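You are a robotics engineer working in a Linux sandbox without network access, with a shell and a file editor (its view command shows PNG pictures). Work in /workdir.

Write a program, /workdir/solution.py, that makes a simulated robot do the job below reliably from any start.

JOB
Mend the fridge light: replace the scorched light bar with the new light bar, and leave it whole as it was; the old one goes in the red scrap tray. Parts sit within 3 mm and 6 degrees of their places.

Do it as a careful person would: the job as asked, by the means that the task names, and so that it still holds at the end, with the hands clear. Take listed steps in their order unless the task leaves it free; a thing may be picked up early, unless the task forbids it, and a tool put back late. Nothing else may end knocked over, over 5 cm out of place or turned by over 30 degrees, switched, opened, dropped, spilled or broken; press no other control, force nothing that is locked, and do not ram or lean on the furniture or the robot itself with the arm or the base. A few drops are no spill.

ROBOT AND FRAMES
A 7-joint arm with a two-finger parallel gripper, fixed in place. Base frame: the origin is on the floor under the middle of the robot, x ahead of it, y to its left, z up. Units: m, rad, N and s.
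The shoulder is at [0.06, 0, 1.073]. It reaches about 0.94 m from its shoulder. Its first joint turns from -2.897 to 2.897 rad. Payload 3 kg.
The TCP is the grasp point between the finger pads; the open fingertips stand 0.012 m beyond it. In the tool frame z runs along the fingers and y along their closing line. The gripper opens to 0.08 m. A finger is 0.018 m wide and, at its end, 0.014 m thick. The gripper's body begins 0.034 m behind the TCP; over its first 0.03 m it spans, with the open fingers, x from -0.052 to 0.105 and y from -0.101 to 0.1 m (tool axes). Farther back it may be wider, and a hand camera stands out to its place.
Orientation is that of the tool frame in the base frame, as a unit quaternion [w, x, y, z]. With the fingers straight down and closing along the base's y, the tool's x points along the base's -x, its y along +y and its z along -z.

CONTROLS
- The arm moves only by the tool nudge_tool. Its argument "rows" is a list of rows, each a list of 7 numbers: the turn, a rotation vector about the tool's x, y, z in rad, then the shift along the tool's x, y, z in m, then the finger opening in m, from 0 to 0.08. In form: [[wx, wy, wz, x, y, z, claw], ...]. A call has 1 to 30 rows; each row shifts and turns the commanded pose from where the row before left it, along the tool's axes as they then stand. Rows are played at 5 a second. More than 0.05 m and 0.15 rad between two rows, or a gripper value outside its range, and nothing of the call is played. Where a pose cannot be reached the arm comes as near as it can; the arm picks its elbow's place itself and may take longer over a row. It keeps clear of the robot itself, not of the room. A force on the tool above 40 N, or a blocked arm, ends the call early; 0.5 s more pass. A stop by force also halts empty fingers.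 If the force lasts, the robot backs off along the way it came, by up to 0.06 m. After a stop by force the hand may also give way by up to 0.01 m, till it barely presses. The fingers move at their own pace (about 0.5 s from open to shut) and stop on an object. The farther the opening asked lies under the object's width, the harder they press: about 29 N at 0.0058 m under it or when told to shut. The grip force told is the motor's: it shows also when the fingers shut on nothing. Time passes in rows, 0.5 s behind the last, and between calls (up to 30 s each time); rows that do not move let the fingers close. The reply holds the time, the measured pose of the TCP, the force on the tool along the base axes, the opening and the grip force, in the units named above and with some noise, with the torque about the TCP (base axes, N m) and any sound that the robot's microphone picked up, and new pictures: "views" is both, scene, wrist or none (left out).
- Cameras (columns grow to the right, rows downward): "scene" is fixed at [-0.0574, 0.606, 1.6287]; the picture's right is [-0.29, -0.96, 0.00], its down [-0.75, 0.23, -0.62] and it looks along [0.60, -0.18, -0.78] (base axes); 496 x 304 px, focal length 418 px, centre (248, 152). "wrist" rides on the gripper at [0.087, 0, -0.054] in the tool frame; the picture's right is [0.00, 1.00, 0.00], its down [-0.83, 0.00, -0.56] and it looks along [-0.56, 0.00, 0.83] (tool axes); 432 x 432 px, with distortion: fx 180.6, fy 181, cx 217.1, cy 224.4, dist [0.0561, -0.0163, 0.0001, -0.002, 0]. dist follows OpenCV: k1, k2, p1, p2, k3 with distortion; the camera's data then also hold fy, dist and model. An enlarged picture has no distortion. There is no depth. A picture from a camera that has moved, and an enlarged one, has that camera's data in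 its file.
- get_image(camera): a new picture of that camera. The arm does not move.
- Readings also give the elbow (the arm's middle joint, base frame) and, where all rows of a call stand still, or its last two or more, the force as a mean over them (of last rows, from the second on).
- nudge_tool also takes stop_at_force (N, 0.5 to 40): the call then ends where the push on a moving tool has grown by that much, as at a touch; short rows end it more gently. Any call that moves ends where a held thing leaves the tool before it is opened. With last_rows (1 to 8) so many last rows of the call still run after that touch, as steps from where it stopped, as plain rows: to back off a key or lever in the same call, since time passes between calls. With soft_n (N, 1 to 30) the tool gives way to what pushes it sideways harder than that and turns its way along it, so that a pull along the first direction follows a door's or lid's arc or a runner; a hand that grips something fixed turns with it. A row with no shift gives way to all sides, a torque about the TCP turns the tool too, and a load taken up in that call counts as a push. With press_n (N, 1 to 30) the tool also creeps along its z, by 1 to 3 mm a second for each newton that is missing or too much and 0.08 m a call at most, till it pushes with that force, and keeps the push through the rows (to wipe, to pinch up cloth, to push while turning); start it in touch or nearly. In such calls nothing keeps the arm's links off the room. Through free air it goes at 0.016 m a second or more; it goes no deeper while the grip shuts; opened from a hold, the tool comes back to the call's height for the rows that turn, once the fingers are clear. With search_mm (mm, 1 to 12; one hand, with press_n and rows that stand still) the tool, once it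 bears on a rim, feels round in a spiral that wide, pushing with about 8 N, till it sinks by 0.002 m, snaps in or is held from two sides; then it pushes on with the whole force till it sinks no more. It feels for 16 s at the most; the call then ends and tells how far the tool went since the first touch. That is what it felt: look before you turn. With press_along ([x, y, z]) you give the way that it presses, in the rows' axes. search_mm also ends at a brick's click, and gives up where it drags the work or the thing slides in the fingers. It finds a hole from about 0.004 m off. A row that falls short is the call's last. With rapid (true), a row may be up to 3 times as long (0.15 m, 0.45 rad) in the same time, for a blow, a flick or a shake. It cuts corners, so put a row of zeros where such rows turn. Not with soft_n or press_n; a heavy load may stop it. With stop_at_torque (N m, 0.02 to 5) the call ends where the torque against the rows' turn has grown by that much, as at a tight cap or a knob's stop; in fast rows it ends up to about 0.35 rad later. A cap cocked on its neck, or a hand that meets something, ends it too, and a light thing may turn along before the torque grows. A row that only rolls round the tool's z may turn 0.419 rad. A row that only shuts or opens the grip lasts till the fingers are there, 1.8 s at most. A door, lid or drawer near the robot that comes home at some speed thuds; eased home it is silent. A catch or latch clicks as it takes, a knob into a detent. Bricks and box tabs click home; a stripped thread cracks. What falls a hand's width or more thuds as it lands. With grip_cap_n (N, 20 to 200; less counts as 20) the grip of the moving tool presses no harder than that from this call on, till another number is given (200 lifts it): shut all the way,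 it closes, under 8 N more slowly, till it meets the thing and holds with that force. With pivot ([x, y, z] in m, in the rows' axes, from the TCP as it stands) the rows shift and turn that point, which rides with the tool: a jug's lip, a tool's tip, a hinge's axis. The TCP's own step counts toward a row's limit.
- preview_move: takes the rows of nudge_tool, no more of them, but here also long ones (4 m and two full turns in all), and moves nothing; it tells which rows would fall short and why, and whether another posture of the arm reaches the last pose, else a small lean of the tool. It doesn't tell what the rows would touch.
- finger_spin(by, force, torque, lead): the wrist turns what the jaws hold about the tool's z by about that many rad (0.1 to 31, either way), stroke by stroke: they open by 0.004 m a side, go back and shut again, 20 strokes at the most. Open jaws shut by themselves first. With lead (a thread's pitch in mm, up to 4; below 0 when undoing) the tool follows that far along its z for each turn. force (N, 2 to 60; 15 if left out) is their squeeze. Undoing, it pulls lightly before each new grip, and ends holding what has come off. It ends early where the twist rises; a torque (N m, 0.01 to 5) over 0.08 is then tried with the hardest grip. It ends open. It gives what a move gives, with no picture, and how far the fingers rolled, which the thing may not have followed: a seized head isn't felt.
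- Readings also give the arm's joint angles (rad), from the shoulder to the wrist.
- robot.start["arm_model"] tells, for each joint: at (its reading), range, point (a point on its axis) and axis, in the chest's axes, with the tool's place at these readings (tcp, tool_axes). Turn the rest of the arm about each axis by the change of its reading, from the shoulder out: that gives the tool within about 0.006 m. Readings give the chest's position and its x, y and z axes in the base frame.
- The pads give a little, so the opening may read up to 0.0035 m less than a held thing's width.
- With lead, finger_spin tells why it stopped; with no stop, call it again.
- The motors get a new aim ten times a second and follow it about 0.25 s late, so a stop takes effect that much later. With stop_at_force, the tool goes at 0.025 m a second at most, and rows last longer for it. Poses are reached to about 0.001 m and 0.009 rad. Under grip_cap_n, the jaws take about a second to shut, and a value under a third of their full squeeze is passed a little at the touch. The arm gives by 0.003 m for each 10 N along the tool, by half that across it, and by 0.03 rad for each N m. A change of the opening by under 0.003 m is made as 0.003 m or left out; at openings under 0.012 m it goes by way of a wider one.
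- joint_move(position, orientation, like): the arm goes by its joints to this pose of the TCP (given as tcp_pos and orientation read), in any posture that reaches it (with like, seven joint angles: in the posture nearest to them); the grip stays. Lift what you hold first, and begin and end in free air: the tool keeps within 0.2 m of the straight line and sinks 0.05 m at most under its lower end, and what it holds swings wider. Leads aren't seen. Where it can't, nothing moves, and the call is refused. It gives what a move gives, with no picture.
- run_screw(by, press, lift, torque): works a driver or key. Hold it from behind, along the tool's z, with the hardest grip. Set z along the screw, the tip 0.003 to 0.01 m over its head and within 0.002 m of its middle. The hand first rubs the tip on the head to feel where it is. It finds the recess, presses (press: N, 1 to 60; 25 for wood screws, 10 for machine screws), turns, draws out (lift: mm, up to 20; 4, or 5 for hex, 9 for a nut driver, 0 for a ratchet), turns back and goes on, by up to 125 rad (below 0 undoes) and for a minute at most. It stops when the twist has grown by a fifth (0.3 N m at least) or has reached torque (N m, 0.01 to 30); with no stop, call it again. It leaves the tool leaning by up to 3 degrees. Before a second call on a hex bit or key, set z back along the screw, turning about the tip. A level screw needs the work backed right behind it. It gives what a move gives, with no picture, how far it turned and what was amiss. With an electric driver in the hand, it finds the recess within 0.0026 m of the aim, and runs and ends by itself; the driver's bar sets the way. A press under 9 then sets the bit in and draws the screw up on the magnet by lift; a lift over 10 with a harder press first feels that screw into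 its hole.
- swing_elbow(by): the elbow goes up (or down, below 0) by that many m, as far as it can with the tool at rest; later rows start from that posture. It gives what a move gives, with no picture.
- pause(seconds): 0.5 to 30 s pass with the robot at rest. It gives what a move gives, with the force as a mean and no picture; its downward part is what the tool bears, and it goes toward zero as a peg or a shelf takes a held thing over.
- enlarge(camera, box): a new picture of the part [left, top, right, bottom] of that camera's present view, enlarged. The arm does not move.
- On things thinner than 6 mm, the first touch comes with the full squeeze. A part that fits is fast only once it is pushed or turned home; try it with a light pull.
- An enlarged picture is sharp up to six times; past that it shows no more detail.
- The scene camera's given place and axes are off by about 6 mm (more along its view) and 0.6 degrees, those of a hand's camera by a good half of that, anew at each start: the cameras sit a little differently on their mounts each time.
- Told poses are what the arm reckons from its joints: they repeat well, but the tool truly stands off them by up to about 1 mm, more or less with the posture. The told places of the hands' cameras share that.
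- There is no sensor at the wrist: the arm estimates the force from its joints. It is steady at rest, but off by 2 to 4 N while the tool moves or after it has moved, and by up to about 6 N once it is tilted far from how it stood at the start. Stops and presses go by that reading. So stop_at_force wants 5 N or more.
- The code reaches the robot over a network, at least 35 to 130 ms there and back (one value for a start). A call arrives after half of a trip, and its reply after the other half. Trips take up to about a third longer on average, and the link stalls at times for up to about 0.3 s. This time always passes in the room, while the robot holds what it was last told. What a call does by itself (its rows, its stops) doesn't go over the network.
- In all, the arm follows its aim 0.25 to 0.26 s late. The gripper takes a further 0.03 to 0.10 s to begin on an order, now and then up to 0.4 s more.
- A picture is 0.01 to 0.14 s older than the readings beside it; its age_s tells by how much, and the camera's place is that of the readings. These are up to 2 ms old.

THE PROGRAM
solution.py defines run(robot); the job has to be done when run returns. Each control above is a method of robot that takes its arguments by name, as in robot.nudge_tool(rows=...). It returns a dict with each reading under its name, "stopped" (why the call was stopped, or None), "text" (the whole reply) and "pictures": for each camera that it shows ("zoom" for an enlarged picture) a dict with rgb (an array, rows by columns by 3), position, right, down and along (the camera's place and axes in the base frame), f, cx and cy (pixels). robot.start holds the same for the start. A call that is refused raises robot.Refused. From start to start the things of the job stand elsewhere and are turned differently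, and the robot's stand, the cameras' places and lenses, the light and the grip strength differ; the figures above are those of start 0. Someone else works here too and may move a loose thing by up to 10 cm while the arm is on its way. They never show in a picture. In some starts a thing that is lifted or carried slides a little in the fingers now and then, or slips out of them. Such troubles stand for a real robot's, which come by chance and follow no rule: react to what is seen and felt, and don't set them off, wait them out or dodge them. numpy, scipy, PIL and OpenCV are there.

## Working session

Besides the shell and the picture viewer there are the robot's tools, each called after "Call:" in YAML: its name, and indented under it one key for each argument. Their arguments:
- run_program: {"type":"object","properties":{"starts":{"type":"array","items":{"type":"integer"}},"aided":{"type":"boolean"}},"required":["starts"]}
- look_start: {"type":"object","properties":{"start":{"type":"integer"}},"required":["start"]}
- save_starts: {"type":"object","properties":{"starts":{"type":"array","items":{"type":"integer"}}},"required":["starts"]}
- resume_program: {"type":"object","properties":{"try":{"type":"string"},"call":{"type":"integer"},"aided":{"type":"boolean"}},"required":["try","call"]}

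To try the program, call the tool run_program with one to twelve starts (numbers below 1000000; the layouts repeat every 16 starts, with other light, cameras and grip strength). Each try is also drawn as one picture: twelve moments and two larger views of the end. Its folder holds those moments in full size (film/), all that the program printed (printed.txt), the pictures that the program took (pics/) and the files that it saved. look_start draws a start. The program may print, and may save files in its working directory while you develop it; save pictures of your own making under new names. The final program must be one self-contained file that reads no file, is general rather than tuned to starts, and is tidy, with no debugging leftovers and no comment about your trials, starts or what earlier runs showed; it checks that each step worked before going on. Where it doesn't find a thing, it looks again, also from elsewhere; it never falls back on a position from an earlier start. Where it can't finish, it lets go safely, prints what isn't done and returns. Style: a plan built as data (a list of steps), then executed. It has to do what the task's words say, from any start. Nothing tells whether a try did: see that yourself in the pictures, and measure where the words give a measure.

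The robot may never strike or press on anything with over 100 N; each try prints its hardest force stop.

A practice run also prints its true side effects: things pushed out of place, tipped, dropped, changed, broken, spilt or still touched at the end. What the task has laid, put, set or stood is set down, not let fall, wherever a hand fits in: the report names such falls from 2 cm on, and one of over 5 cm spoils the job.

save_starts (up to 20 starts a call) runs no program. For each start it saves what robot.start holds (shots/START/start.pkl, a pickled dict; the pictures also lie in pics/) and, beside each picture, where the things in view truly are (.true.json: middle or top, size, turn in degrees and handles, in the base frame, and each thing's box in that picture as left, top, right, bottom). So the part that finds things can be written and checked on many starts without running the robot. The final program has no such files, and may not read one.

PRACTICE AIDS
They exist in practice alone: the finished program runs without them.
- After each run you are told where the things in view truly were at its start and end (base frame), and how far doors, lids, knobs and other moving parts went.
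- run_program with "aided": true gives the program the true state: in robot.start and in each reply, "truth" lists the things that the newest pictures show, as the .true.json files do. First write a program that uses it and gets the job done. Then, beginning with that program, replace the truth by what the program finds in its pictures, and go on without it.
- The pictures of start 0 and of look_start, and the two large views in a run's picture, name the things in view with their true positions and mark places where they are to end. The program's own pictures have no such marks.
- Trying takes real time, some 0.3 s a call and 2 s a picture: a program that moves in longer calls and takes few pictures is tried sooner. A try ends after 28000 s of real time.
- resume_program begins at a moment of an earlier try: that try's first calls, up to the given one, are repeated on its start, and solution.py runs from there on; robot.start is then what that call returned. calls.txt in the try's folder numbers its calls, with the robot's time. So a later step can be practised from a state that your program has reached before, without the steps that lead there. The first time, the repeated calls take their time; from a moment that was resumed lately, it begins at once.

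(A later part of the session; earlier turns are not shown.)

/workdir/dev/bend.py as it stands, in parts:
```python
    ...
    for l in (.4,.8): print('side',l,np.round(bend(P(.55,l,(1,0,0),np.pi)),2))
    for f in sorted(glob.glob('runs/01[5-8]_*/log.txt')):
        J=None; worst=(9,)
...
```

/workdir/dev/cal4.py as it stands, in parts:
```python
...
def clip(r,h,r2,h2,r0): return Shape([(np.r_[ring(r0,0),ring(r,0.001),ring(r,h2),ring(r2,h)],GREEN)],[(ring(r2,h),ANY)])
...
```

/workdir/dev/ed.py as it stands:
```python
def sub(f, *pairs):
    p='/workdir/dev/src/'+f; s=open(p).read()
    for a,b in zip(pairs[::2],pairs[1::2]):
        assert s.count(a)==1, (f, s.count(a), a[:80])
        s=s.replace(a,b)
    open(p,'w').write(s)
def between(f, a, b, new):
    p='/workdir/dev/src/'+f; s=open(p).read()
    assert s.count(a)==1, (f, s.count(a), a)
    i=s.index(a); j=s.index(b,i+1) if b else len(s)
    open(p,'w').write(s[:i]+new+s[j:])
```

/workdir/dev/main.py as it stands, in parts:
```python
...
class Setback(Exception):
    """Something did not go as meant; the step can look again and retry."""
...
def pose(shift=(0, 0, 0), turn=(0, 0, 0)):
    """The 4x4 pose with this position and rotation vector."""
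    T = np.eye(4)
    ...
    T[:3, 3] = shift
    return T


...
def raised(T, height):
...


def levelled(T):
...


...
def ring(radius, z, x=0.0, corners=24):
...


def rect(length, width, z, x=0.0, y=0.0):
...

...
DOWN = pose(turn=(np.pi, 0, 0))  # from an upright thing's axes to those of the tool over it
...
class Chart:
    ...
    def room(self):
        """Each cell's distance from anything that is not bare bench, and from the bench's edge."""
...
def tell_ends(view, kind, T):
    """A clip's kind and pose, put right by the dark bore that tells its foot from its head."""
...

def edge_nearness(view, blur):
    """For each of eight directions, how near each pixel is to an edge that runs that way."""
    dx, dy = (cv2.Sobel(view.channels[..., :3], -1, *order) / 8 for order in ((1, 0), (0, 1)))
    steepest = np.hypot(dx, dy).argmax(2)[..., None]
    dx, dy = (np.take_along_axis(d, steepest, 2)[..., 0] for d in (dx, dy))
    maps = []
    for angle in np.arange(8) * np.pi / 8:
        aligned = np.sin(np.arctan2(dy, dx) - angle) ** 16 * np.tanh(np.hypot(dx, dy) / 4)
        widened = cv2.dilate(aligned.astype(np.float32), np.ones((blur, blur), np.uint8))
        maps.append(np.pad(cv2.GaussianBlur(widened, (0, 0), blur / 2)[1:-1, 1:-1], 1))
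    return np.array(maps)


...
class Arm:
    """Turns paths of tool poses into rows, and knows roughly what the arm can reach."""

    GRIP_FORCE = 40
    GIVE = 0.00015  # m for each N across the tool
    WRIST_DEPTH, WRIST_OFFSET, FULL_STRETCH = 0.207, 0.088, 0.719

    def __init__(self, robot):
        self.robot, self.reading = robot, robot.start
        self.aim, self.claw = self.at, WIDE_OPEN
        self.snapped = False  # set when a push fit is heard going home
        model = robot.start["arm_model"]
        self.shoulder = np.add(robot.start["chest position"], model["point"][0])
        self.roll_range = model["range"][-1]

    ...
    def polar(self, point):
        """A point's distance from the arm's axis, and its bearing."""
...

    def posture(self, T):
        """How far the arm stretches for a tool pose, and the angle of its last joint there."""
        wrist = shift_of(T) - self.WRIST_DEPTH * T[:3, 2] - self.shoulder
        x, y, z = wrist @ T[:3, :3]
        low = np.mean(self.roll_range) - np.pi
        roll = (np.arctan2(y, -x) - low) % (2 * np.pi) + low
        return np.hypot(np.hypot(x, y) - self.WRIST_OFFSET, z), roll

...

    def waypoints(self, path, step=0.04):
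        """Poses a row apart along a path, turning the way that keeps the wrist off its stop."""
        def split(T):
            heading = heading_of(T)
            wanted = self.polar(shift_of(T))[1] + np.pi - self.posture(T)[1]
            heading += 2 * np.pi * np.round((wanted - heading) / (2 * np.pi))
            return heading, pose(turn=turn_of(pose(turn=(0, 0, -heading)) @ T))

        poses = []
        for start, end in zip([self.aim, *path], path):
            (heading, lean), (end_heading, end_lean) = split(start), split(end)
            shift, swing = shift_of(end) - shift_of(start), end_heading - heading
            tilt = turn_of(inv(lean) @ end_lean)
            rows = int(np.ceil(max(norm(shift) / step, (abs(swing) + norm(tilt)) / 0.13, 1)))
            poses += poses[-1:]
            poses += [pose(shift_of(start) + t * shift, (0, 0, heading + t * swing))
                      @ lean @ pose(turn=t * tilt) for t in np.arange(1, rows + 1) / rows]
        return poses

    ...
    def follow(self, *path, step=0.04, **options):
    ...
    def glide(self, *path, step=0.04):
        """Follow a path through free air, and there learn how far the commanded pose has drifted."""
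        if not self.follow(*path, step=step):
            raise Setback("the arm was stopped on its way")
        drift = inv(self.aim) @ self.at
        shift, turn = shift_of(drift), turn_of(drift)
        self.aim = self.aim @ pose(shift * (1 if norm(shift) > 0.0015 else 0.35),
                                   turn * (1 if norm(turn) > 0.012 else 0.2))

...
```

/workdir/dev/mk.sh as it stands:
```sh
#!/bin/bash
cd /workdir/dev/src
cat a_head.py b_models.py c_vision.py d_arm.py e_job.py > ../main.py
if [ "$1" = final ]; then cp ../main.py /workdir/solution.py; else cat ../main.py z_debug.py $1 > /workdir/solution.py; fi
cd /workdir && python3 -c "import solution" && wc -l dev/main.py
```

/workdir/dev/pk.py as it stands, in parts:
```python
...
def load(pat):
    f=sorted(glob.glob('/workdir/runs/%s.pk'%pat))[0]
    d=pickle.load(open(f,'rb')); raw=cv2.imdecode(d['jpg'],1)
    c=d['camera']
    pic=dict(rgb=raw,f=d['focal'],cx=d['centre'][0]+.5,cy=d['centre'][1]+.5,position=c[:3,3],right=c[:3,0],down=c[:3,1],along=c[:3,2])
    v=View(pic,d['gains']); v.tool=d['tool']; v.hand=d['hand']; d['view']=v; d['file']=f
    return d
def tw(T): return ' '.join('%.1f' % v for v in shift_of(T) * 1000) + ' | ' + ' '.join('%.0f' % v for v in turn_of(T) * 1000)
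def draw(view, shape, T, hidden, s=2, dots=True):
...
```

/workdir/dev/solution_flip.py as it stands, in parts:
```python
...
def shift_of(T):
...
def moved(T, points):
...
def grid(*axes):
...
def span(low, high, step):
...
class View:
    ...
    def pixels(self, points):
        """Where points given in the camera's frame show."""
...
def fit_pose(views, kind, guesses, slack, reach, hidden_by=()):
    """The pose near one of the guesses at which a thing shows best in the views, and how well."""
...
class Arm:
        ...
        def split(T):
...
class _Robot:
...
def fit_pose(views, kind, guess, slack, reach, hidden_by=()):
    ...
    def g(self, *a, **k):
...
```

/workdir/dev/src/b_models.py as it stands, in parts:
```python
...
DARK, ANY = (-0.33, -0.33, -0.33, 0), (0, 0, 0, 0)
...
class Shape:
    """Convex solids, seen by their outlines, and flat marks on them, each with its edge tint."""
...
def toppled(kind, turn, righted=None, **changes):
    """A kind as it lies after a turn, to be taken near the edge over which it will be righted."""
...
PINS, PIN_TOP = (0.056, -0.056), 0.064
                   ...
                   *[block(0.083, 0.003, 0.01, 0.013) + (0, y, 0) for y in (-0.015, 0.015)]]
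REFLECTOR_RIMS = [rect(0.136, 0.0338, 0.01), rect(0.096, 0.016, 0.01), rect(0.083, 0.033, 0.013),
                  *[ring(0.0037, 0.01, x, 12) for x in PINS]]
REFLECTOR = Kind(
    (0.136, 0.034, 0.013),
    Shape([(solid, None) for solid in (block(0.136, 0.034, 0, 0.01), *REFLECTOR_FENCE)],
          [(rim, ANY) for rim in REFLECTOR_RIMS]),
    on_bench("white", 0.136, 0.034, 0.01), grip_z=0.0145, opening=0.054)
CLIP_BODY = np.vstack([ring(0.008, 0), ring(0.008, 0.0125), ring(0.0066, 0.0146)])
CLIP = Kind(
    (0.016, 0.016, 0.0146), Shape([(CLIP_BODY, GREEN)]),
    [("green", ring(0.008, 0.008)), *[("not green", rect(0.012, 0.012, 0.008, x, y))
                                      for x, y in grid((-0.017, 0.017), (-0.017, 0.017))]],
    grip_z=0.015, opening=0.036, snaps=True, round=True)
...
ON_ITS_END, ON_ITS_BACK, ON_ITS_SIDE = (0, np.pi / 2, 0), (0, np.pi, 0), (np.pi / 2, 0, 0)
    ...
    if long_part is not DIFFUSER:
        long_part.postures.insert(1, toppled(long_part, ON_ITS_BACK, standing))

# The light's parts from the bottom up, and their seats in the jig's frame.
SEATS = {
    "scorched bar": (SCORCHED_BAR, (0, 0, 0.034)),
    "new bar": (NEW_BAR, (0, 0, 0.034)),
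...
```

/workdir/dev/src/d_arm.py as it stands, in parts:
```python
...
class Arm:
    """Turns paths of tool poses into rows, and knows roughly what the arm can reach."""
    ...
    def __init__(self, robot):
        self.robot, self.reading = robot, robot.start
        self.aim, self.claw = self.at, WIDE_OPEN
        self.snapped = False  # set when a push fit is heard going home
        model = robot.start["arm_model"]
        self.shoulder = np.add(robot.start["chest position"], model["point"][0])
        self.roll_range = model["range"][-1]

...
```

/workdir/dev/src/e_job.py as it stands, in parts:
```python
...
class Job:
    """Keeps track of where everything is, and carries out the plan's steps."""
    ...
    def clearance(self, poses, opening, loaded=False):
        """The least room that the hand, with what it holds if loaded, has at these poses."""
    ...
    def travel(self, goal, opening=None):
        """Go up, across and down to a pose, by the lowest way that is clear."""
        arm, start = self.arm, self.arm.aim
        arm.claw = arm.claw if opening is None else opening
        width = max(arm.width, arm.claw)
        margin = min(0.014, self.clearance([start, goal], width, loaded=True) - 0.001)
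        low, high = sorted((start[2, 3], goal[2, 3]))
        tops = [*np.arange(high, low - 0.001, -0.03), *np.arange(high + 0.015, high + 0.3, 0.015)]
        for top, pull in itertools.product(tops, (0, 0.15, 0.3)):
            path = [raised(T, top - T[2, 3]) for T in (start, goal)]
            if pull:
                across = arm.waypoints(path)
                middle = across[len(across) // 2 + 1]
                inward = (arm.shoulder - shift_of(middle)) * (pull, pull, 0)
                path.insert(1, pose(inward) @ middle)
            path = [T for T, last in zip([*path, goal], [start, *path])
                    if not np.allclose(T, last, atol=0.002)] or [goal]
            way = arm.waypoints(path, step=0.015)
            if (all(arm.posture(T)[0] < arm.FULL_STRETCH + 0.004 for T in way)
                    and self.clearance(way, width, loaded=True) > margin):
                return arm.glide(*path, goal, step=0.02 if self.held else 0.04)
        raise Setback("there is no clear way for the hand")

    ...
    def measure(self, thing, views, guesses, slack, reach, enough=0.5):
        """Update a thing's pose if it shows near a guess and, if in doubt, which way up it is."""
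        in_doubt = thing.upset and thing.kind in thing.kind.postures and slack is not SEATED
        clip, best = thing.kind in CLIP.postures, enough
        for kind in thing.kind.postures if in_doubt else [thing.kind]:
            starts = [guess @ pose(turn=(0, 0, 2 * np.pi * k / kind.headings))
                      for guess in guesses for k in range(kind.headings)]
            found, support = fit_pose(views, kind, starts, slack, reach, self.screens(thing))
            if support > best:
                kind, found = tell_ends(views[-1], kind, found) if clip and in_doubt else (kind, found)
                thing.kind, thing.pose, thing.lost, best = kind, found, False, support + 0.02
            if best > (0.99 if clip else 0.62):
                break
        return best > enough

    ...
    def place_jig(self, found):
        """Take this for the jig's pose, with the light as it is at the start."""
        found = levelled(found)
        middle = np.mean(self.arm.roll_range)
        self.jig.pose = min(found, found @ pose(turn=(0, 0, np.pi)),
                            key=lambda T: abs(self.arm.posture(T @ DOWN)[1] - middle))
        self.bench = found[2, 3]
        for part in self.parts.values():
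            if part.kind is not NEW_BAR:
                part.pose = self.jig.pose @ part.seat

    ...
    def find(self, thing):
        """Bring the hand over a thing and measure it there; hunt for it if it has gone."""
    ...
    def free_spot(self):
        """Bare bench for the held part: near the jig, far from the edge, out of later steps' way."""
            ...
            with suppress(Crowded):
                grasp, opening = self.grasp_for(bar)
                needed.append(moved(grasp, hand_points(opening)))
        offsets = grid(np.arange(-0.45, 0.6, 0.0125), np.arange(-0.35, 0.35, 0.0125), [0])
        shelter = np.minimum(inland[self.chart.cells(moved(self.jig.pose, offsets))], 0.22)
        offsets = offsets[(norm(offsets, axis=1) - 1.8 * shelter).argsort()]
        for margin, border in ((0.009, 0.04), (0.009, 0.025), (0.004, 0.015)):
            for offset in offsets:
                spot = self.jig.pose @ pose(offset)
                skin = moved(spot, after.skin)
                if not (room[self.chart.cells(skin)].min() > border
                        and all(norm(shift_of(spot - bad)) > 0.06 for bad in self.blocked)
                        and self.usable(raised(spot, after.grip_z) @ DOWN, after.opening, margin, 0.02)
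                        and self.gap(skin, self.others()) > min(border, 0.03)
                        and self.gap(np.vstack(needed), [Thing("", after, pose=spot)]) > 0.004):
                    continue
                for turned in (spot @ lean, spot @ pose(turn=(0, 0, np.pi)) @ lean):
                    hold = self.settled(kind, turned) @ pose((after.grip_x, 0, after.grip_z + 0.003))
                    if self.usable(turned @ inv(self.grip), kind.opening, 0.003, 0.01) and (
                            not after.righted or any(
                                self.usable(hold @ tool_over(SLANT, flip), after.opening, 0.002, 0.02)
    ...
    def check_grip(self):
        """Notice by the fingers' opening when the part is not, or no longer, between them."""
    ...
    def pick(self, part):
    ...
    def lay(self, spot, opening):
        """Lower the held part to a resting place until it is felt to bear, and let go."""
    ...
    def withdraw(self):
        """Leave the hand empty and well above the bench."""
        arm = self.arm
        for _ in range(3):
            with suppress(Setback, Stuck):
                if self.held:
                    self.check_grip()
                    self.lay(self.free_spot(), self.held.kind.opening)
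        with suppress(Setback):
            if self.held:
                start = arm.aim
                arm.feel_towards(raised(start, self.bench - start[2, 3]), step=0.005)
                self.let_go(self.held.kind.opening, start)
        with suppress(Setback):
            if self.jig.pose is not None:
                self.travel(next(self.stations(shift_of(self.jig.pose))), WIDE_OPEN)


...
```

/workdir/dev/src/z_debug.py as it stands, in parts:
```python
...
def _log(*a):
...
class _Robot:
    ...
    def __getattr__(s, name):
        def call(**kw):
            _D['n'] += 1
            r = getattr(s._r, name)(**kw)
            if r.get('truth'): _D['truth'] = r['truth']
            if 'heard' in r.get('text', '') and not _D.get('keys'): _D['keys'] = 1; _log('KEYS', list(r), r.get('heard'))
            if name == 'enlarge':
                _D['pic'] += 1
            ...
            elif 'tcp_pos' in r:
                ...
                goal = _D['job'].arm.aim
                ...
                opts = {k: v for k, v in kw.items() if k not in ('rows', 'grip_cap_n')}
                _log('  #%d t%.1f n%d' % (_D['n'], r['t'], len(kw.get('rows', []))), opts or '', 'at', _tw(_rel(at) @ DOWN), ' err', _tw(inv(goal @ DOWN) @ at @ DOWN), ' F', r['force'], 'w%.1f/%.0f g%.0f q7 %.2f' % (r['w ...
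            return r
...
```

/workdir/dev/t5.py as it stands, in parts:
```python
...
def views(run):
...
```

```bash
cd /workdir && sed -i "s#runs/01\[5-8\]_\*/log.txt#runs/0[12][349012]_*/log.txt#" dev/bend.py && python3 dev/bend.py | tail -1
```

```text
010_start5/ [0.21, 101.0, 0.0, 0.378]; 011_start0/ [0.42, 107.0, 0.0, 0.501]; 011_start1/ [0.31, 147.0, 0.0, 0.443]; 011_start3/ [0.25, 130.0, 0.0, 0.412]; 011_start9/ [9.0]; 012_start18 [0.38, 105.0, 0.0, 0.48]; 012_start20 [0.39, 189.0, 0.0, 0.488]; 012_start22 [0.42, 169.0, 0.0, 0.508]; 012_start23 [0.22, 105.0, 0.0, 0.389]; 012_start24 [0.15, 169.0, 0.0, 0.355]; 012_start25 [0.44, 169.0, 0.0, 0.514]; 012_start26 [0.43, 125.0, 0.01, 0.509]; 012_start27 [0.19, 105.0, 0.0, 0.373]; 013_start12 [0.44, 231.0, 0.01, 0.518]; 013_start25 [0.41, 161.0, 0.01, 0.499]; 014_start13 [0.29, 105.0, 0.0, 0.424]; 014_start14 [0.3, 144.0, 0.0, 0.438]; 014_start15 [0.12, 175.0, 0.0, 0.341]; 014_start21 [9.0]; 014_start28 [0.45, 43.0, 0.0, 0.52]; 014_start29 [0.28, 105.0, 0.0, 0.421]; 014_start30 [0.3, 143.0, 0.0, 0.437]; 014_start31 [0.12, 175.0, 0.0, 0.34]; 014_start32 [0.44, 104.0, 0.01, 0.502]; 014_start33 [0.35, 189.0, 0.0, 0.466]; 014_start34 [0.39, 105.0, 0.0, 0.482]; 014_start35 [0.38, 104.0, 0.0, 0.472]; 019_start13 [0.12, 62.0, 0.61, 0.46]; 019_start14 [0.3, 168.0, 0.0, 0.439]; 019_start15 [0.12, 199.0, 0.0, 0.342]; 019_start28 [-0.04, 80.0, 0.7, 0.527]; 019_start34 [0.38, 105.0, 0.0, 0.48]; 019_start35 [0.38, 104.0, 0.0, 0.472]; 020_start0/ [0.44, 124.0, 0.01, 0.503]; 020_start2/ [0.39, 113.0, 0.0, 0.481]; 020_start4/ [0.3, 96.0, 0.01, 0.43]; 020_start5/ [0.2, 115.0, 0.0, 0.376]; 020_start6/ [0.37, 65.0, 0.0, 0.475]; 020_start7/ [0.23, 114.0, 0.01, 0.39]; 021_start0/ [0.36, 153.0, 1.08, 0.494]; 022_start0/ [0.43, 133.0, 0.0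, 0.501]; 022_start3/ [-0.3, 116.0, 0.7, 0.563]; 022_start6/ [0.37, 44.0, 0.0, 0.475]; 022_start9/ [-0.42, 116.0, 0.7, 0.415]; 
```

```bash
cd /workdir && ls runs/022_start0/fit | grep REFL | grep jpg | head -12 | tr '\n' ' '; ls runs/022_start9/fit | grep REFL | grep jpg | head -14| tr '\n' ' '
```

```text
108_34_REFLECTOR.jpg 115_35_REFLECTOR.jpg 121_36_REFLECTOR.jpg 216_53_REFLECTOR.jpg 246_54_REFLECTOR.jpg 246_55_REFLECTOR_BACK.jpg 246_56_REFLECTOR_SIDE.jpg 248_57_REFLECTOR.jpg 254_58_REFLECTOR.jpg 254_59_REFLECTOR.jpg 262_61_REFLECTOR.jpg 265_63_REFLECTOR.jpg 079_23_REFLECTOR.jpg 086_24_REFLECTOR.jpg 092_25_REFLECTOR.jpg 186_42_REFLECTOR.jpg 217_43_REFLECTOR.jpg 219_44_REFLECTOR.jpg 225_45_REFLECTOR.jpg 233_47_REFLECTOR.jpg 236_49_REFLECTOR.jpg 236_50_REFLECTOR_BACK.jpg 236_51_REFLECTOR_SIDE.jpg 237_52_REFLECTOR.jpg 237_53_REFLECTOR_BACK.jpg 237_54_REFLECTOR_SIDE.jpg 
```

```bash
cd /workdir/dev && python3 - <<'E'
from pk import *
ims=[]
for p in ['022_start0/fit/216_53*','022_start0/fit/248_57*','022_start0/fit/246_55*','022_start9/fit/186_42*','022_start9/fit/219_44*','022_start9/fit/217_43*']:
    d=load(p); ims.append(draw(d['view'],None,None,None,s=1,dots=False))
cv2.imwrite('../pics/m1.png',np.vstack([np.hstack(ims[:3]),np.hstack(ims[3:])]))
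E
```

```text
(no output)
```

View /workdir/pics/m1.png

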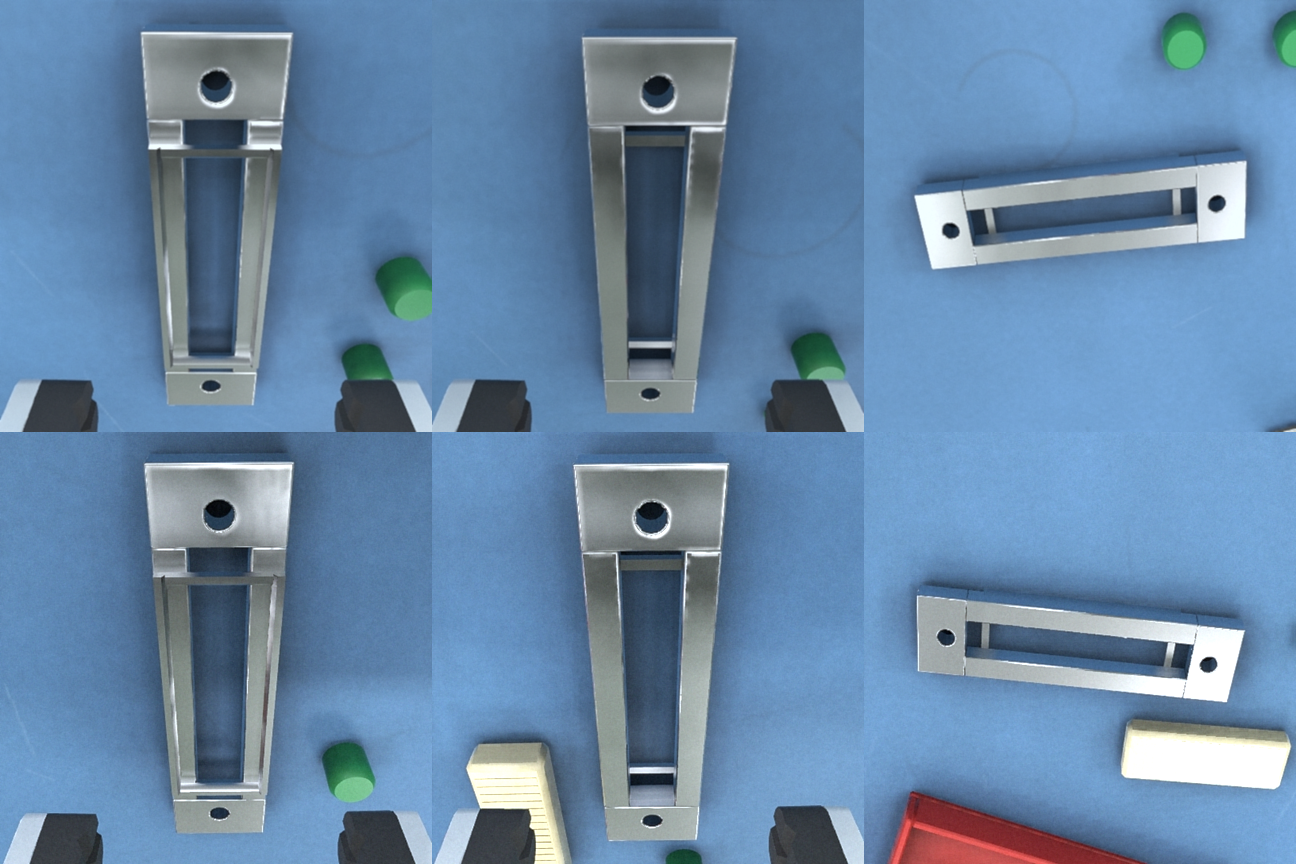

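```bash
cd /workdir/dev && cat > fence.py <<'E'
from pk import *
import os
def fence(view,T,top):
    lines = grid((0.04,-0.04),(0.011,-0.011),[top])[:,None] + grid(span(-0.005,0.005,0.0005),[0],[0])
    at = view.pixels(moved(inv(view.camera)@T, lines)).astype(np.float32)
    level = cv2.remap(view.channels[...,1], at, None, cv2.INTER_LINEAR)
    return np.sort(abs(np.diff(level[:,::2],2)).max(1)/level.mean(1).clip(1))
rows=[]
for f in sorted(glob.glob('/workdir/runs/0[12]*/fit/*_REFLECTOR.pk')):
    run=f.split('/')[3]
    if int(run[:3])<14: continue
    try: d=load(f[len('/workdir/runs/'):-3])
    except Exception as e: continue
    if d['sup']<0.5: continue
    rel=inv(d['jig'])@d['T']
    if rel[2,3]>0.02 and not 0.04<rel[2,3]<0.05: continue
    flipped = run.startswith('022') and d['n']>{'022_start0':240,'022_start9':210}.get(run,999)
    rows.append((flipped,np.round(fence(d['view'],d['T'],0.01),3),run,d['n'],round(d['sup'],2),round(norm(shift_of(d['view'].camera-d['T'])),2)))
for fl in (False,True):
    r=sorted([x for x in rows if x[0]==fl],key=lambda x:x[1][2]*(1 if not fl else -1))
    print('flipped',fl,len(r))
    for x in r[:10]: print(x[1:])
E
python3 fence.py
```

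```text
flipped False 115
(array([0.004, 0.009, 0.018, 0.019], dtype=float32), '017_start28', 113, np.float64(0.65), np.float64(0.37))
(array([0.045, 0.055, 0.137, 0.22 ], dtype=float32), '020_start4', 124, np.float64(0.94), np.float64(0.38))
(array([0.122, 0.149, 0.289, 0.348], dtype=float32), '020_start2', 98, np.float64(0.95), np.float64(0.48))
(array([0.132, 0.316, 0.346, 0.677], dtype=float32), '020_start7', 135, np.float64(0.87), np.float64(0.15))
(array([0.251, 0.332, 0.372, 0.787], dtype=float32), '014_start29', 126, np.float64(0.9), np.float64(0.15))
(array([0.188, 0.259, 0.389, 0.695], dtype=float32), '020_start0', 176, np.float64(0.96), np.float64(0.44))
(array([0.193, 0.299, 0.396, 0.554], dtype=float32), '014_start28', 126, np.float64(0.74), np.float64(0.15))
(array([0.393, 0.401, 0.411, 1.265], dtype=float32), '014_start30', 79, np.float64(0.84), np.float64(0.15))
(array([0.194, 0.378, 0.417, 0.892], dtype=float32), '018_start21', 126, np.float64(0.91), np.float64(0.15))
(array([0.29 , 0.368, 0.418, 0.806], dtype=float32), '019_start28', 151, np.float64(0.82), np.float64(0.15))
flipped True 14
(array([0.006, 0.086, 0.196, 0.412], dtype=float32), '022_start0', 332, np.float64(0.76), np.float64(0.39))
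(array([0.009, 0.018, 0.069, 0.076], dtype=float32), '022_start9', 312, np.float64(0.76), np.float64(0.15))
(array([0.007, 0.022, 0.057, 0.059], dtype=float32), '022_start9', 219, np.float64(0.75), np.float64(0.15))
(array([0.013, 0.016, 0.057, 0.071], dtype=float32), '022_start9', 278, np.float64(0.65), np.float64(0.16))
(array([0.014, 0.044, 0.047, 0.053], dtype=float32), '022_start0', 278, np.float64(0.62), np.float64(0.14))
(array([0.017, 0.03 , 0.041, 0.061], dtype=float32), '022_start9', 314, np.float64(0.74), np.float64(0.15))
(array([0.011, 0.011, 0.033, 0.044], dtype=float32), '022_start9', 248, np.float64(0.68), np.float64(0.16))
(array([0.012, 0.018, 0.029, 0.033], dtype=float32), '022_start9', 217, np.float64(0.61), np.float64(0.44))
(array([0.01 , 0.017, 0.027, 0.039], dtype=float32), '022_start0', 248, np.float64(0.76), np.float64(0.14))
(array([0.005, 0.011, 0.013, 0.017], dtype=float32), '022_start9', 246, np.float64(0.76), np.float64(0.37))
```

```bash
cd /workdir && PYTHONPATH=dev python3 - <<'E'
from ed import *
# models
sub('b_models.py','''REFLECTOR_RIMS = [rect(0.136, 0.0338, 0.01), rect(0.096, 0.016, 0.01), rect(0.083, 0.033, 0.013),
                  *[ring(0.0037, 0.01, x, 12) for x in PINS]]
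''','''REFLECTOR_RIMS = [rect(0.136, 0.0338, 0.01), rect(0.096, 0.016, 0.01),
                  *[ring(0.0037, 0.01, x, 12) for x in PINS]]
''','''          [(rim, ANY) for rim in REFLECTOR_RIMS]),
''','''          [(rim, ANY) for rim in (*REFLECTOR_RIMS, rect(0.083, 0.033, 0.013))]),
''','''        long_part.postures.insert(1, toppled(long_part, ON_ITS_BACK, standing))
''','''        long_part.postures.insert(1, toppled(long_part, ON_ITS_BACK, standing))
UPTURNED_REFLECTOR = REFLECTOR.postures[1]  # its sides mirror the bench, so only rims show
UPTURNED_REFLECTOR.shape = Shape([(UPTURNED_REFLECTOR.box, None)],
                                 [(rim + (0, 0, 0.003), ANY) for rim in REFLECTOR_RIMS])
''')
sub('c_vision.py','''def edge_nearness(view, blur):''','''def tell_faces(view, kind, T):
    """A reflector's kind and pose, put right by whether its fence shows across its two rails."""
    tops = {REFLECTOR: 0.01, UPTURNED_REFLECTOR: 0.013}
    if kind not in tops:
        return kind, T
    lines = (grid((0.04, -0.04), (0.011, -0.011), [tops[kind]])[:, None]
             + grid(span(-0.005, 0.005, 0.001), [0], [0]))
    at = view.pixels(moved(inv(view.camera) @ T, lines)).astype(np.float32)
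    shade = cv2.remap(view.channels[..., 1], at, None, cv2.INTER_LINEAR) + 1
    fenced = np.median(abs(np.diff(shade, 2)).max(1) / shade.mean(1)) > 0.13
    told = REFLECTOR if fenced else UPTURNED_REFLECTOR
    return told, T @ pose((0, 0, tops[kind] - tops[told]))


TELLERS = {CLIP: tell_ends, REFLECTOR: tell_faces}  # for parts whose outline is alike either way up


def edge_nearness(view, blur):''')
sub('e_job.py','''        clip, best = thing.kind in CLIP.postures, enough
''','''        upright, best = thing.kind.postures[0], enough
''','''                kind, found = tell_ends(views[-1], kind, found) if clip and in_doubt else (kind, found)
''','''                if in_doubt and upright in TELLERS:
                    kind, found = TELLERS[upright](views[-1], kind, found)
''','''            if best > (0.99 if clip else 0.62):''','''            if best > (0.99 if upright is CLIP else 0.62):''')
between('e_job.py','''        low, high = sorted((start[2, 3], goal[2, 3]))''','''        raise Setback("there is no clear way for the hand")''','''        for path in arm.routes(goal):
            way = arm.waypoints(path, step=0.015)
            if (all(arm.can_pass(T) for T in way)
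                    and self.clearance(way, width, loaded=True) > margin):
                return arm.glide(*path, goal, step=0.02 if self.held else 0.04)
''')
sub('e_job.py','''        arm, start = self.arm, self.arm.aim
        arm.claw = arm.claw if opening is None else opening
        width = max(arm.width, arm.claw)
        margin = min(0.014, self.clearance([start, goal], width, loaded=True) - 0.001)''','''        arm = self.arm
        arm.claw = arm.claw if opening is None else opening
        width = max(arm.width, arm.claw)
        margin = min(0.014, self.clearance([arm.aim, goal], width, loaded=True) - 0.001)''',
'''                spot = self.jig.pose @ pose(offset)
''','''                spot = self.jig.pose @ pose(offset)
                if kind.righted:  # the hand can lean farthest across the arm
                    bearing = self.arm.polar(shift_of(spot))[1]
                    spot = pose(shift_of(spot), (0, 0, bearing + np.pi / 2))
''','''            middle = np.mean(self.arm.roll_range)''' if False else '''abs(self.arm.posture(T @ DOWN)[1] - middle))''','''abs(self.arm.roll(T @ DOWN) - middle))''')
between('d_arm.py','''    def posture(self, T):''','''    def waypoints(self, path, step=0.04):''','''    def flange(self, T):
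        """Where the last joint lies for a tool pose, from the shoulder and in the tool's axes."""
        return (shift_of(T) - self.shoulder) @ T[:3, :3] - (0, 0, self.WRIST_DEPTH)

    def roll(self, T):
        """The last joint's angle at a tool pose."""
        (x, y, _), low = self.flange(T), np.mean(self.roll_range) - np.pi
        return (np.arctan2(y, -x) - low) % (2 * np.pi) + low

    def can_pass(self, T, spare=-0.004):
        """Whether the arm is long enough for a pose, and the hand is not in line with the forearm.

        Past that line the arm would throw its elbow out into the room.
        """
        flange = self.flange(T)
        wrist = T[:3, :3] @ (flange - (*flange[:2] * self.WRIST_OFFSET / norm(flange[:2]), 0))
        stretch = norm(wrist)
        cosine = (stretch ** 2 + self.FOREARM ** 2 - self.UPPER_ARM ** 2) / (2 * stretch * self.FOREARM)
        slope = np.arccos(min(cosine, 1)) - np.arcsin(wrist[2] / stretch) + self.FOREARM_CRANK
        forearm = pose(turn=(0, 0, np.arctan2(wrist[1], wrist[0]))) @ pose(turn=(0, slope, 0))
        _, aside, up = T[:3, 2] @ forearm[:3, :3]
        return stretch < self.FULL_STRETCH - spare and 0.6 * abs(aside) - up > 0.04 + 8 * spare

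    def reaches(self, T, spare=0.0):
        low, high = self.roll_range
        return (self.can_pass(T, spare) and low + 0.1 < self.roll(T) < high - 0.1
                and self.polar(shift_of(T))[0] > 0.33)

    def routes(self, goal):
        """Paths that go up, across and down to a pose, the lowest and the most direct first."""
        low, high = sorted((self.aim[2, 3], goal[2, 3]))
        for top in (*np.arange(high, low - 0.001, -0.03), *span(high + 0.015, high + 0.3, 0.015)):
            ends = [raised(T, top - T[2, 3]) for T in (self.aim, goal)]
            across = self.waypoints(ends)
            middle = across[len(across) // 2 + 1]
            inward = (self.shoulder - shift_of(middle)) * (0.15, 0.15, 0)
            for detour in ([], [pose(inward) @ middle], [pose(2 * inward) @ middle],
                           [levelled(T) @ DOWN for T in ends]):
                path = [ends[0], *detour, ends[1], goal]
                yield [T for T, last in zip(path, [self.aim, *path])
                       if not np.allclose(T, last, atol=0.002)] or [goal]

''')
sub('d_arm.py','''    WRIST_DEPTH, WRIST_OFFSET, FULL_STRETCH = 0.207, 0.088, 0.719
''','''    UPPER_ARM, FOREARM, FOREARM_CRANK, FULL_STRETCH = 0.327, 0.393, 0.21, 0.719
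    WRIST_DEPTH, WRIST_OFFSET = 0.207, 0.088
''','''np.pi - self.posture(T)[1]''','''np.pi - self.roll(T)''',
'''        if not self.follow(*path, step=step):
            raise''','''        if not self.follow(*path, step=step):
            if "blocked" in self.reading["stopped"]:
                self.reading = self.robot.swing_elbow(by=0.2)
            raise''')
sub('z_debug.py',"'w%.1f/%.0f g%.0f q7 %.2f' % (","'w%.1f/%.0f g%.0f q7 %.2f,%.2f,%.2f' % (","r['joint angles'][6])","*np.array(r['joint angles'])[[6,5,2]])")
E
cat > dev/src/x_flip.py <<'E'

# ---- turn parts over on purpose, then let the job find out
_move0 = Job.move
_done = set()
def _flipmove(self, name, goal):
    part = self.parts[name]
    if goal == 'seat' and name in ('new bar', 'reflector') and name not in _done:
        _done.add(name); up = part.kind
        self.find(part); part.kind = up.postures[1]
        _log('FLIPPING', name)
        m = self.measure; self.measure = lambda thing, *a, **k: True if thing is part else m(thing, *a, **k)
        try:
            for k in range(2):
                self.find(part); self.pick(part); self.lay(self.free_spot(), part.kind.opening)
        except Setback:
            if self.held:
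                with suppress(Setback): self.check_grip()
        del self.measure
        part.lost = True; _log('DROP', name, 'flipped')
    return _move0(self, name, goal)
Job.move = _flipmove
E
grep -n "posture(" dev/src/[a-e]*.py; dev/mk.sh x_flip.py; sed -n '/def travel/,/no clear way/p' dev/main.py
```

```text
1418 dev/main.py
    def travel(self, goal, opening=None):
        """Go up, across and down to a pose, by the lowest way that is clear."""
        arm = self.arm
        arm.claw = arm.claw if opening is None else opening
        width = max(arm.width, arm.claw)
        margin = min(0.014, self.clearance([arm.aim, goal], width, loaded=True) - 0.001)
        for path in arm.routes(goal):
            way = arm.waypoints(path, step=0.015)
            if (all(arm.can_pass(T) for T in way)
                    and self.clearance(way, width, loaded=True) > margin):
                return arm.glide(*path, goal, step=0.02 if self.held else 0.04)
        raise Setback("there is no clear way for the hand")
```

```bash
cd /workdir && PYTHONPATH=dev python3 - <<'E'
from ed import *
sub('d_arm.py','''        return stretch < self.FULL_STRETCH - spare and 0.6 * abs(aside) - up > 0.04 + 8 * spare
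''','''        off_line = self.WRIST_DEPTH * (0.6 * abs(aside) - up)
        return min(self.FULL_STRETCH - stretch, off_line - 0.005) > spare
''')
E
dev/mk.sh x_flip.py; cd dev; python3 - <<'E'
from pk import *
import types
class R: start=dict(tcp_pos=[.4,0,1],orientation=[0,0,1,0],arm_model=dict(point=[[.06,0,0]],range=[[-3.64,2.07]]),**{'chest position':[0,0,1.073]})
a=Arm(R)
b=.45
def P(r, lean, axis, flip, z=0.93): return pose((0.06 + r*np.cos(b), r*np.sin(b), z), (0,0,b)) @ pose(turn=np.array(axis)*lean) @ pose(turn=(0,0,flip)) @ DOWN
print([(l,bool(a.reaches(P(.55,l,(0,1,0),np.pi)))) for l in (0,-.3,-.4,-.5,.5,1.1,1.3)])
print([(r,bool(a.reaches(P(r,0,(0,1,0),np.pi,.76)))) for r in (.33,.35,.38,.4,.78,.79,.8,.81)])
print([(r,[round(float(l),1) for l in np.arange(0,-.9,-.1) if a.reaches(P(r,l,(0,1,0),np.pi,.76))]) for r in (.78,.8,.82,.85,.88)])
for p in ['022_start0/fit/248_57*','022_start0/fit/246_54*','022_start9/fit/219_44*','022_start9/fit/217_43*','022_start0/fit/216_53*']:
    d=load(p); g=levelled(d['T']); g[2,3]=d['jig'][2,3]
    for k in REFLECTOR.postures:
        T,s=fit_pose([d['view']],k,[g],d['slack'],d['reach'],d['hidden']); kk,T2=tell_faces(d['view'],k,T)
        print(p,REFLECTOR.postures.index(k),round(s,2),REFLECTOR.postures.index(kk),tw(inv(g)@T2))
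E
```

```text
1419 dev/main.py
[(0, True), (-0.3, True), (-0.4, True), (-0.5, False), (0.5, True), (1.1, True), (1.3, False)]
[(0.33, False), (0.35, False), (0.38, True), (0.4, True), (0.78, True), (0.79, True), (0.8, False), (0.81, False)]
[(0.78, [0.0, -0.1, -0.2, -0.3, -0.4, -0.5]), (0.8, [-0.1, -0.2, -0.3, -0.4, -0.5, -0.6]), (0.82, [-0.2, -0.3, -0.4, -0.5, -0.6]), (0.85, [-0.3, -0.4, -0.5, -0.6, -0.7]), (0.88, [-0.6, -0.7, -0.8])]
022_start0/fit/248_57* 0 0.75 1 0.0 0.0 -0.2 | 0 -2 -0
022_start0/fit/248_57* 1 0.98 1 -0.1 0.1 0.3 | -0 -1 -0
022_start0/fit/248_57* 2 0.19 2 2.3 -0.7 -0.1 | 0 -0 6
022_start0/fit/246_54* 0 0.53 1 0.0 0.0 -2.5 | -0 0 0
022_start0/fit/246_54* 1 0.99 1 0.4 1.2 -0.2 | -0 -0 0
022_start0/fit/246_54* 2 0.17 2 -2.4 2.4 0.0 | -0 0 1
022_start9/fit/219_44* 0 0.75 1 0.0 0.0 -0.3 | 0 -3 0
022_start9/fit/219_44* 1 0.95 1 -0.2 0.1 0.3 | -0 -1 -1
022_start9/fit/219_44* 2 0.22 2 2.7 0.2 0.0 | 0 -0 7
022_start9/fit/217_43* 0 0.64 1 -0.0 0.0 -2.8 | -0 -0 -0
022_start9/fit/217_43* 1 1.0 1 -0.3 1.3 -0.2 | 0 0 1
022_start9/fit/217_43* 2 0.2 2 0.4 2.9 0.0 | 0 0 -50
022_start0/fit/216_53* 0 0.88 0 -0.1 -0.0 1.0 | 0 -1 0
022_start0/fit/216_53* 1 0.52 0 -0.3 -0.0 1.7 | -0 -0 -1
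022_start0/fit/216_53* 2 0.15 2 -2.1 -3.2 0.1 | -0 -0 71
```

Call:
run_program:
  starts: [3,6,9,15]
  aided: true

```text
start 3: the program ran to its end; ended at 611 s after 335 calls; force stops 0; side effects: none; picture: runs/025_start3/film.png
truly, at the start (base frame, m): new light bar middle [0.82, 0.13, 0.746], turned -174.0 degrees; reflector middle [0.635, 0.45, 0.792], turned -90.0 degrees; diffuser middle [0.635, 0.45, 0.802], turned -90.0 degrees; push clip middle [0.635, 0.506, 0.804], turned -90.0 degrees; push clip middle [0.635, 0.394, 0.804], turned -90.0 degrees; light cover middle [0.635, 0.45, 0.795], turned -90.0 degrees; scorched light bar middle [0.635, 0.45, 0.78], turned -90.0 degrees; red scrap tray top [0.598, 0.107, 0.744], turned -70.0 degrees; scrap tray middle [0.598, 0.107, 0.752], turned -70.0 degrees
truly, at the end (base frame, m): new light bar middle [0.635, 0.45, 0.78], turned 90.0 degrees; reflector middle [0.635, 0.45, 0.792], turned 90.0 degrees; diffuser middle [0.636, 0.45, 0.802], turned -90.0 degrees; push clip middle [0.635, 0.506, 0.804], turned -90.0 degrees; push clip middle [0.635, 0.394, 0.804], turned -91.0 degrees; light cover middle [0.635, 0.45, 0.795], turned -90.0 degrees; scorched light bar middle [0.599, 0.107, 0.75], turned -70.0 degrees; red scrap tray top [0.598, 0.107, 0.744], turned -70.0 degrees; leaflet middle [0.887, 0.422, 0.873], turned -75.0 degrees
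calls 335 pics 74

start 6: the program ran to its end; ended at 533 s after 296 calls; force stops 0; side effects: none; picture: runs/025_start6/film.png
truly, at the start (base frame, m): new light bar middle [0.557, 0.639, 0.746], turned 151.0 degrees; reflector middle [0.201, 0.697, 0.792], turned -45.0 degrees; diffuser middle [0.201, 0.697, 0.802], turned -45.0 degrees; push clip middle [0.162, 0.736, 0.804], turned -45.0 degrees; push clip middle [0.241, 0.657, 0.804], turned -45.0 degrees; light cover middle [0.201, 0.697, 0.795], turned -45.0 degrees; scorched light bar middle [0.201, 0.697, 0.78], turned -45.0 degrees; red scrap tray top [0.423, 0.481, 0.744], turned 20.0 degrees; scrap tray middle [0.423, 0.481, 0.752], turned 20.0 degrees
truly, at the end (base frame, m): new light bar middle [0.201, 0.697, 0.78], turned 135.0 degrees; reflector middle [0.202, 0.697, 0.792], turned 135.0 degrees; diffuser middle [0.202, 0.697, 0.802], turned -45.0 degrees; push clip middle [0.162, 0.736, 0.804], turned -54.0 degrees; push clip middle [0.241, 0.657, 0.804], turned -47.0 degrees; light cover middle [0.201, 0.697, 0.795], turned -45.0 degrees; scorched light bar middle [0.423, 0.481, 0.75], turned 19.0 degrees; red scrap tray top [0.423, 0.481, 0.744], turned 20.0 degrees; scrap tray middle [0.423, 0.481, 0.752], turned 20.0 degrees
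calls 296 pics 64 ['the arm was stopped on its way']

start 9: the program ran to its end; ended at 626 s after 329 calls; force stops 1, the hardest at 40 N; side effects: none; picture: runs/025_start9/film.png
truly, at the start (base frame, m): new light bar middle [0.307, 0.55, 0.746], turned -134.0 degrees; reflector middle [0.307, 0.732, 0.792], turned -45.0 degrees; diffuser middle [0.307, 0.732, 0.802], turned -45.0 degrees; push clip middle [0.268, 0.772, 0.804], turned -45.0 degrees; light cover middle [0.307, 0.732, 0.795], turned -45.0 degrees; red scrap tray top [0.543, 0.554, 0.744], turned 119.0 degrees
truly, at the end (base frame, m): new light bar middle [0.308, 0.732, 0.78], turned -45.0 degrees; reflector middle [0.308, 0.732, 0.792], turned 135.0 degrees; diffuser middle [0.308, 0.732, 0.802], turned -45.0 degrees; push clip middle [0.268, 0.772, 0.804], turned -43.0 degrees; push clip middle [0.347, 0.692, 0.804], turned -47.0 degrees; light cover middle [0.307, 0.732, 0.795], turned -45.0 degrees; scorched light bar middle [0.544, 0.555, 0.75], turned -61.0 degrees; red scrap tray top [0.543, 0.554, 0.744], turned 119.0 degrees
calls 329 pics 62

start 15: the program ran to its end; ended at 321 s after 176 calls; force stops 0; side effects: rw bar is still touched; picture: runs/025_start15/film.png
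truly, at the start (base frame, m): new light bar middle [0.592, 0.336, 0.746], turned 106.0 degrees; reflector middle [0.485, 0.4, 0.792], turned -90.0 degrees; diffuser middle [0.485, 0.4, 0.802], turned -90.0 degrees; push clip middle [0.485, 0.456, 0.804], turned -90.0 degrees; push clip middle [0.485, 0.344, 0.804], turned -90.0 degrees; light cover middle [0.485, 0.4, 0.795], turned -90.0 degrees; scorched light bar middle [0.485, 0.4, 0.78], turned -90.0 degrees; red scrap tray top [0.649, 0.106, 0.744], turned 16.0 degrees; scrap tray middle [0.649, 0.106, 0.752], turned 16.0 degrees; leaflet middle [0.772, 0.537, 0.873], turned -86.0 degrees
truly, at the end (base frame, m): new light bar middle [0.368, 0.277, 0.853], turned 132.0 degrees; reflector middle [0.373, 0.601, 0.746], turned -90.0 degrees; diffuser middle [0.422, 0.225, 0.746], turned -90.0 degrees; push clip middle [0.438, 0.588, 0.747], turned -91.0 degrees; push clip middle [0.486, 0.226, 0.747], turned -89.0 degrees; light cover middle [0.347, 0.399, 0.761], turned -90.0 degrees; scorched light bar middle [0.65, 0.106, 0.75], turned -164.0 degrees; red scrap tray top [0.649, 0.106, 0.744], turned 16.0 degrees; scrap tray middle [0.649, 0.106, 0.752], turned 16.0 degrees
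Stopped: gave up on the new bar: something lies where the new bar was to go.
Not done: set the new bar on the pins; put the reflector back; push the second clip home; push the first clip home; put the diffuser back; snap the cover on.
  ~~~~~~~~~^^^^^^^^^^^^^^^^^^^^^^^^^^^^^^^^^^^^^^^
  File "solution.py", line 741, in play
    self.reading = self.robot.nudge_tool(rows=rows, grip_cap_n=self.GRIP_FORCE, **options)
                   ~~~~~~~~~~~~~~~~~~~~~^^^^^^^^^^^^^^^^^^^^^^^^^^^^^^^^^^^^^^^^^^^^^^^^^^
  File "solution.py", line 1436, in call
    r = getattr(s._r, name)(**kw)
           ~~~~~~~~~~~~^^
Refused: row 1 steps farther than a row can; nothing moved

calls 176 pics 30 ['something lies where the new bar was to go', 'something lies where the new bar was to go', 'something lies where the new bar was to go', 'something lies where the new bar was to go', 'something lies where the new bar was to go', 'something lies where the new bar was to go', 'something lies where the new bar was to go', 'something lies where the new bar was to go', 'something lies where the new bar was to go', 'something lies where the new bar was to go', 'something lies where the new bar was to go', 'gave up on the new bar: something lies where the new bar was to go', 'something lies where the new bar was to go', 'something lies where the new bar was to go', 'something lies where the new bar was to go']
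```

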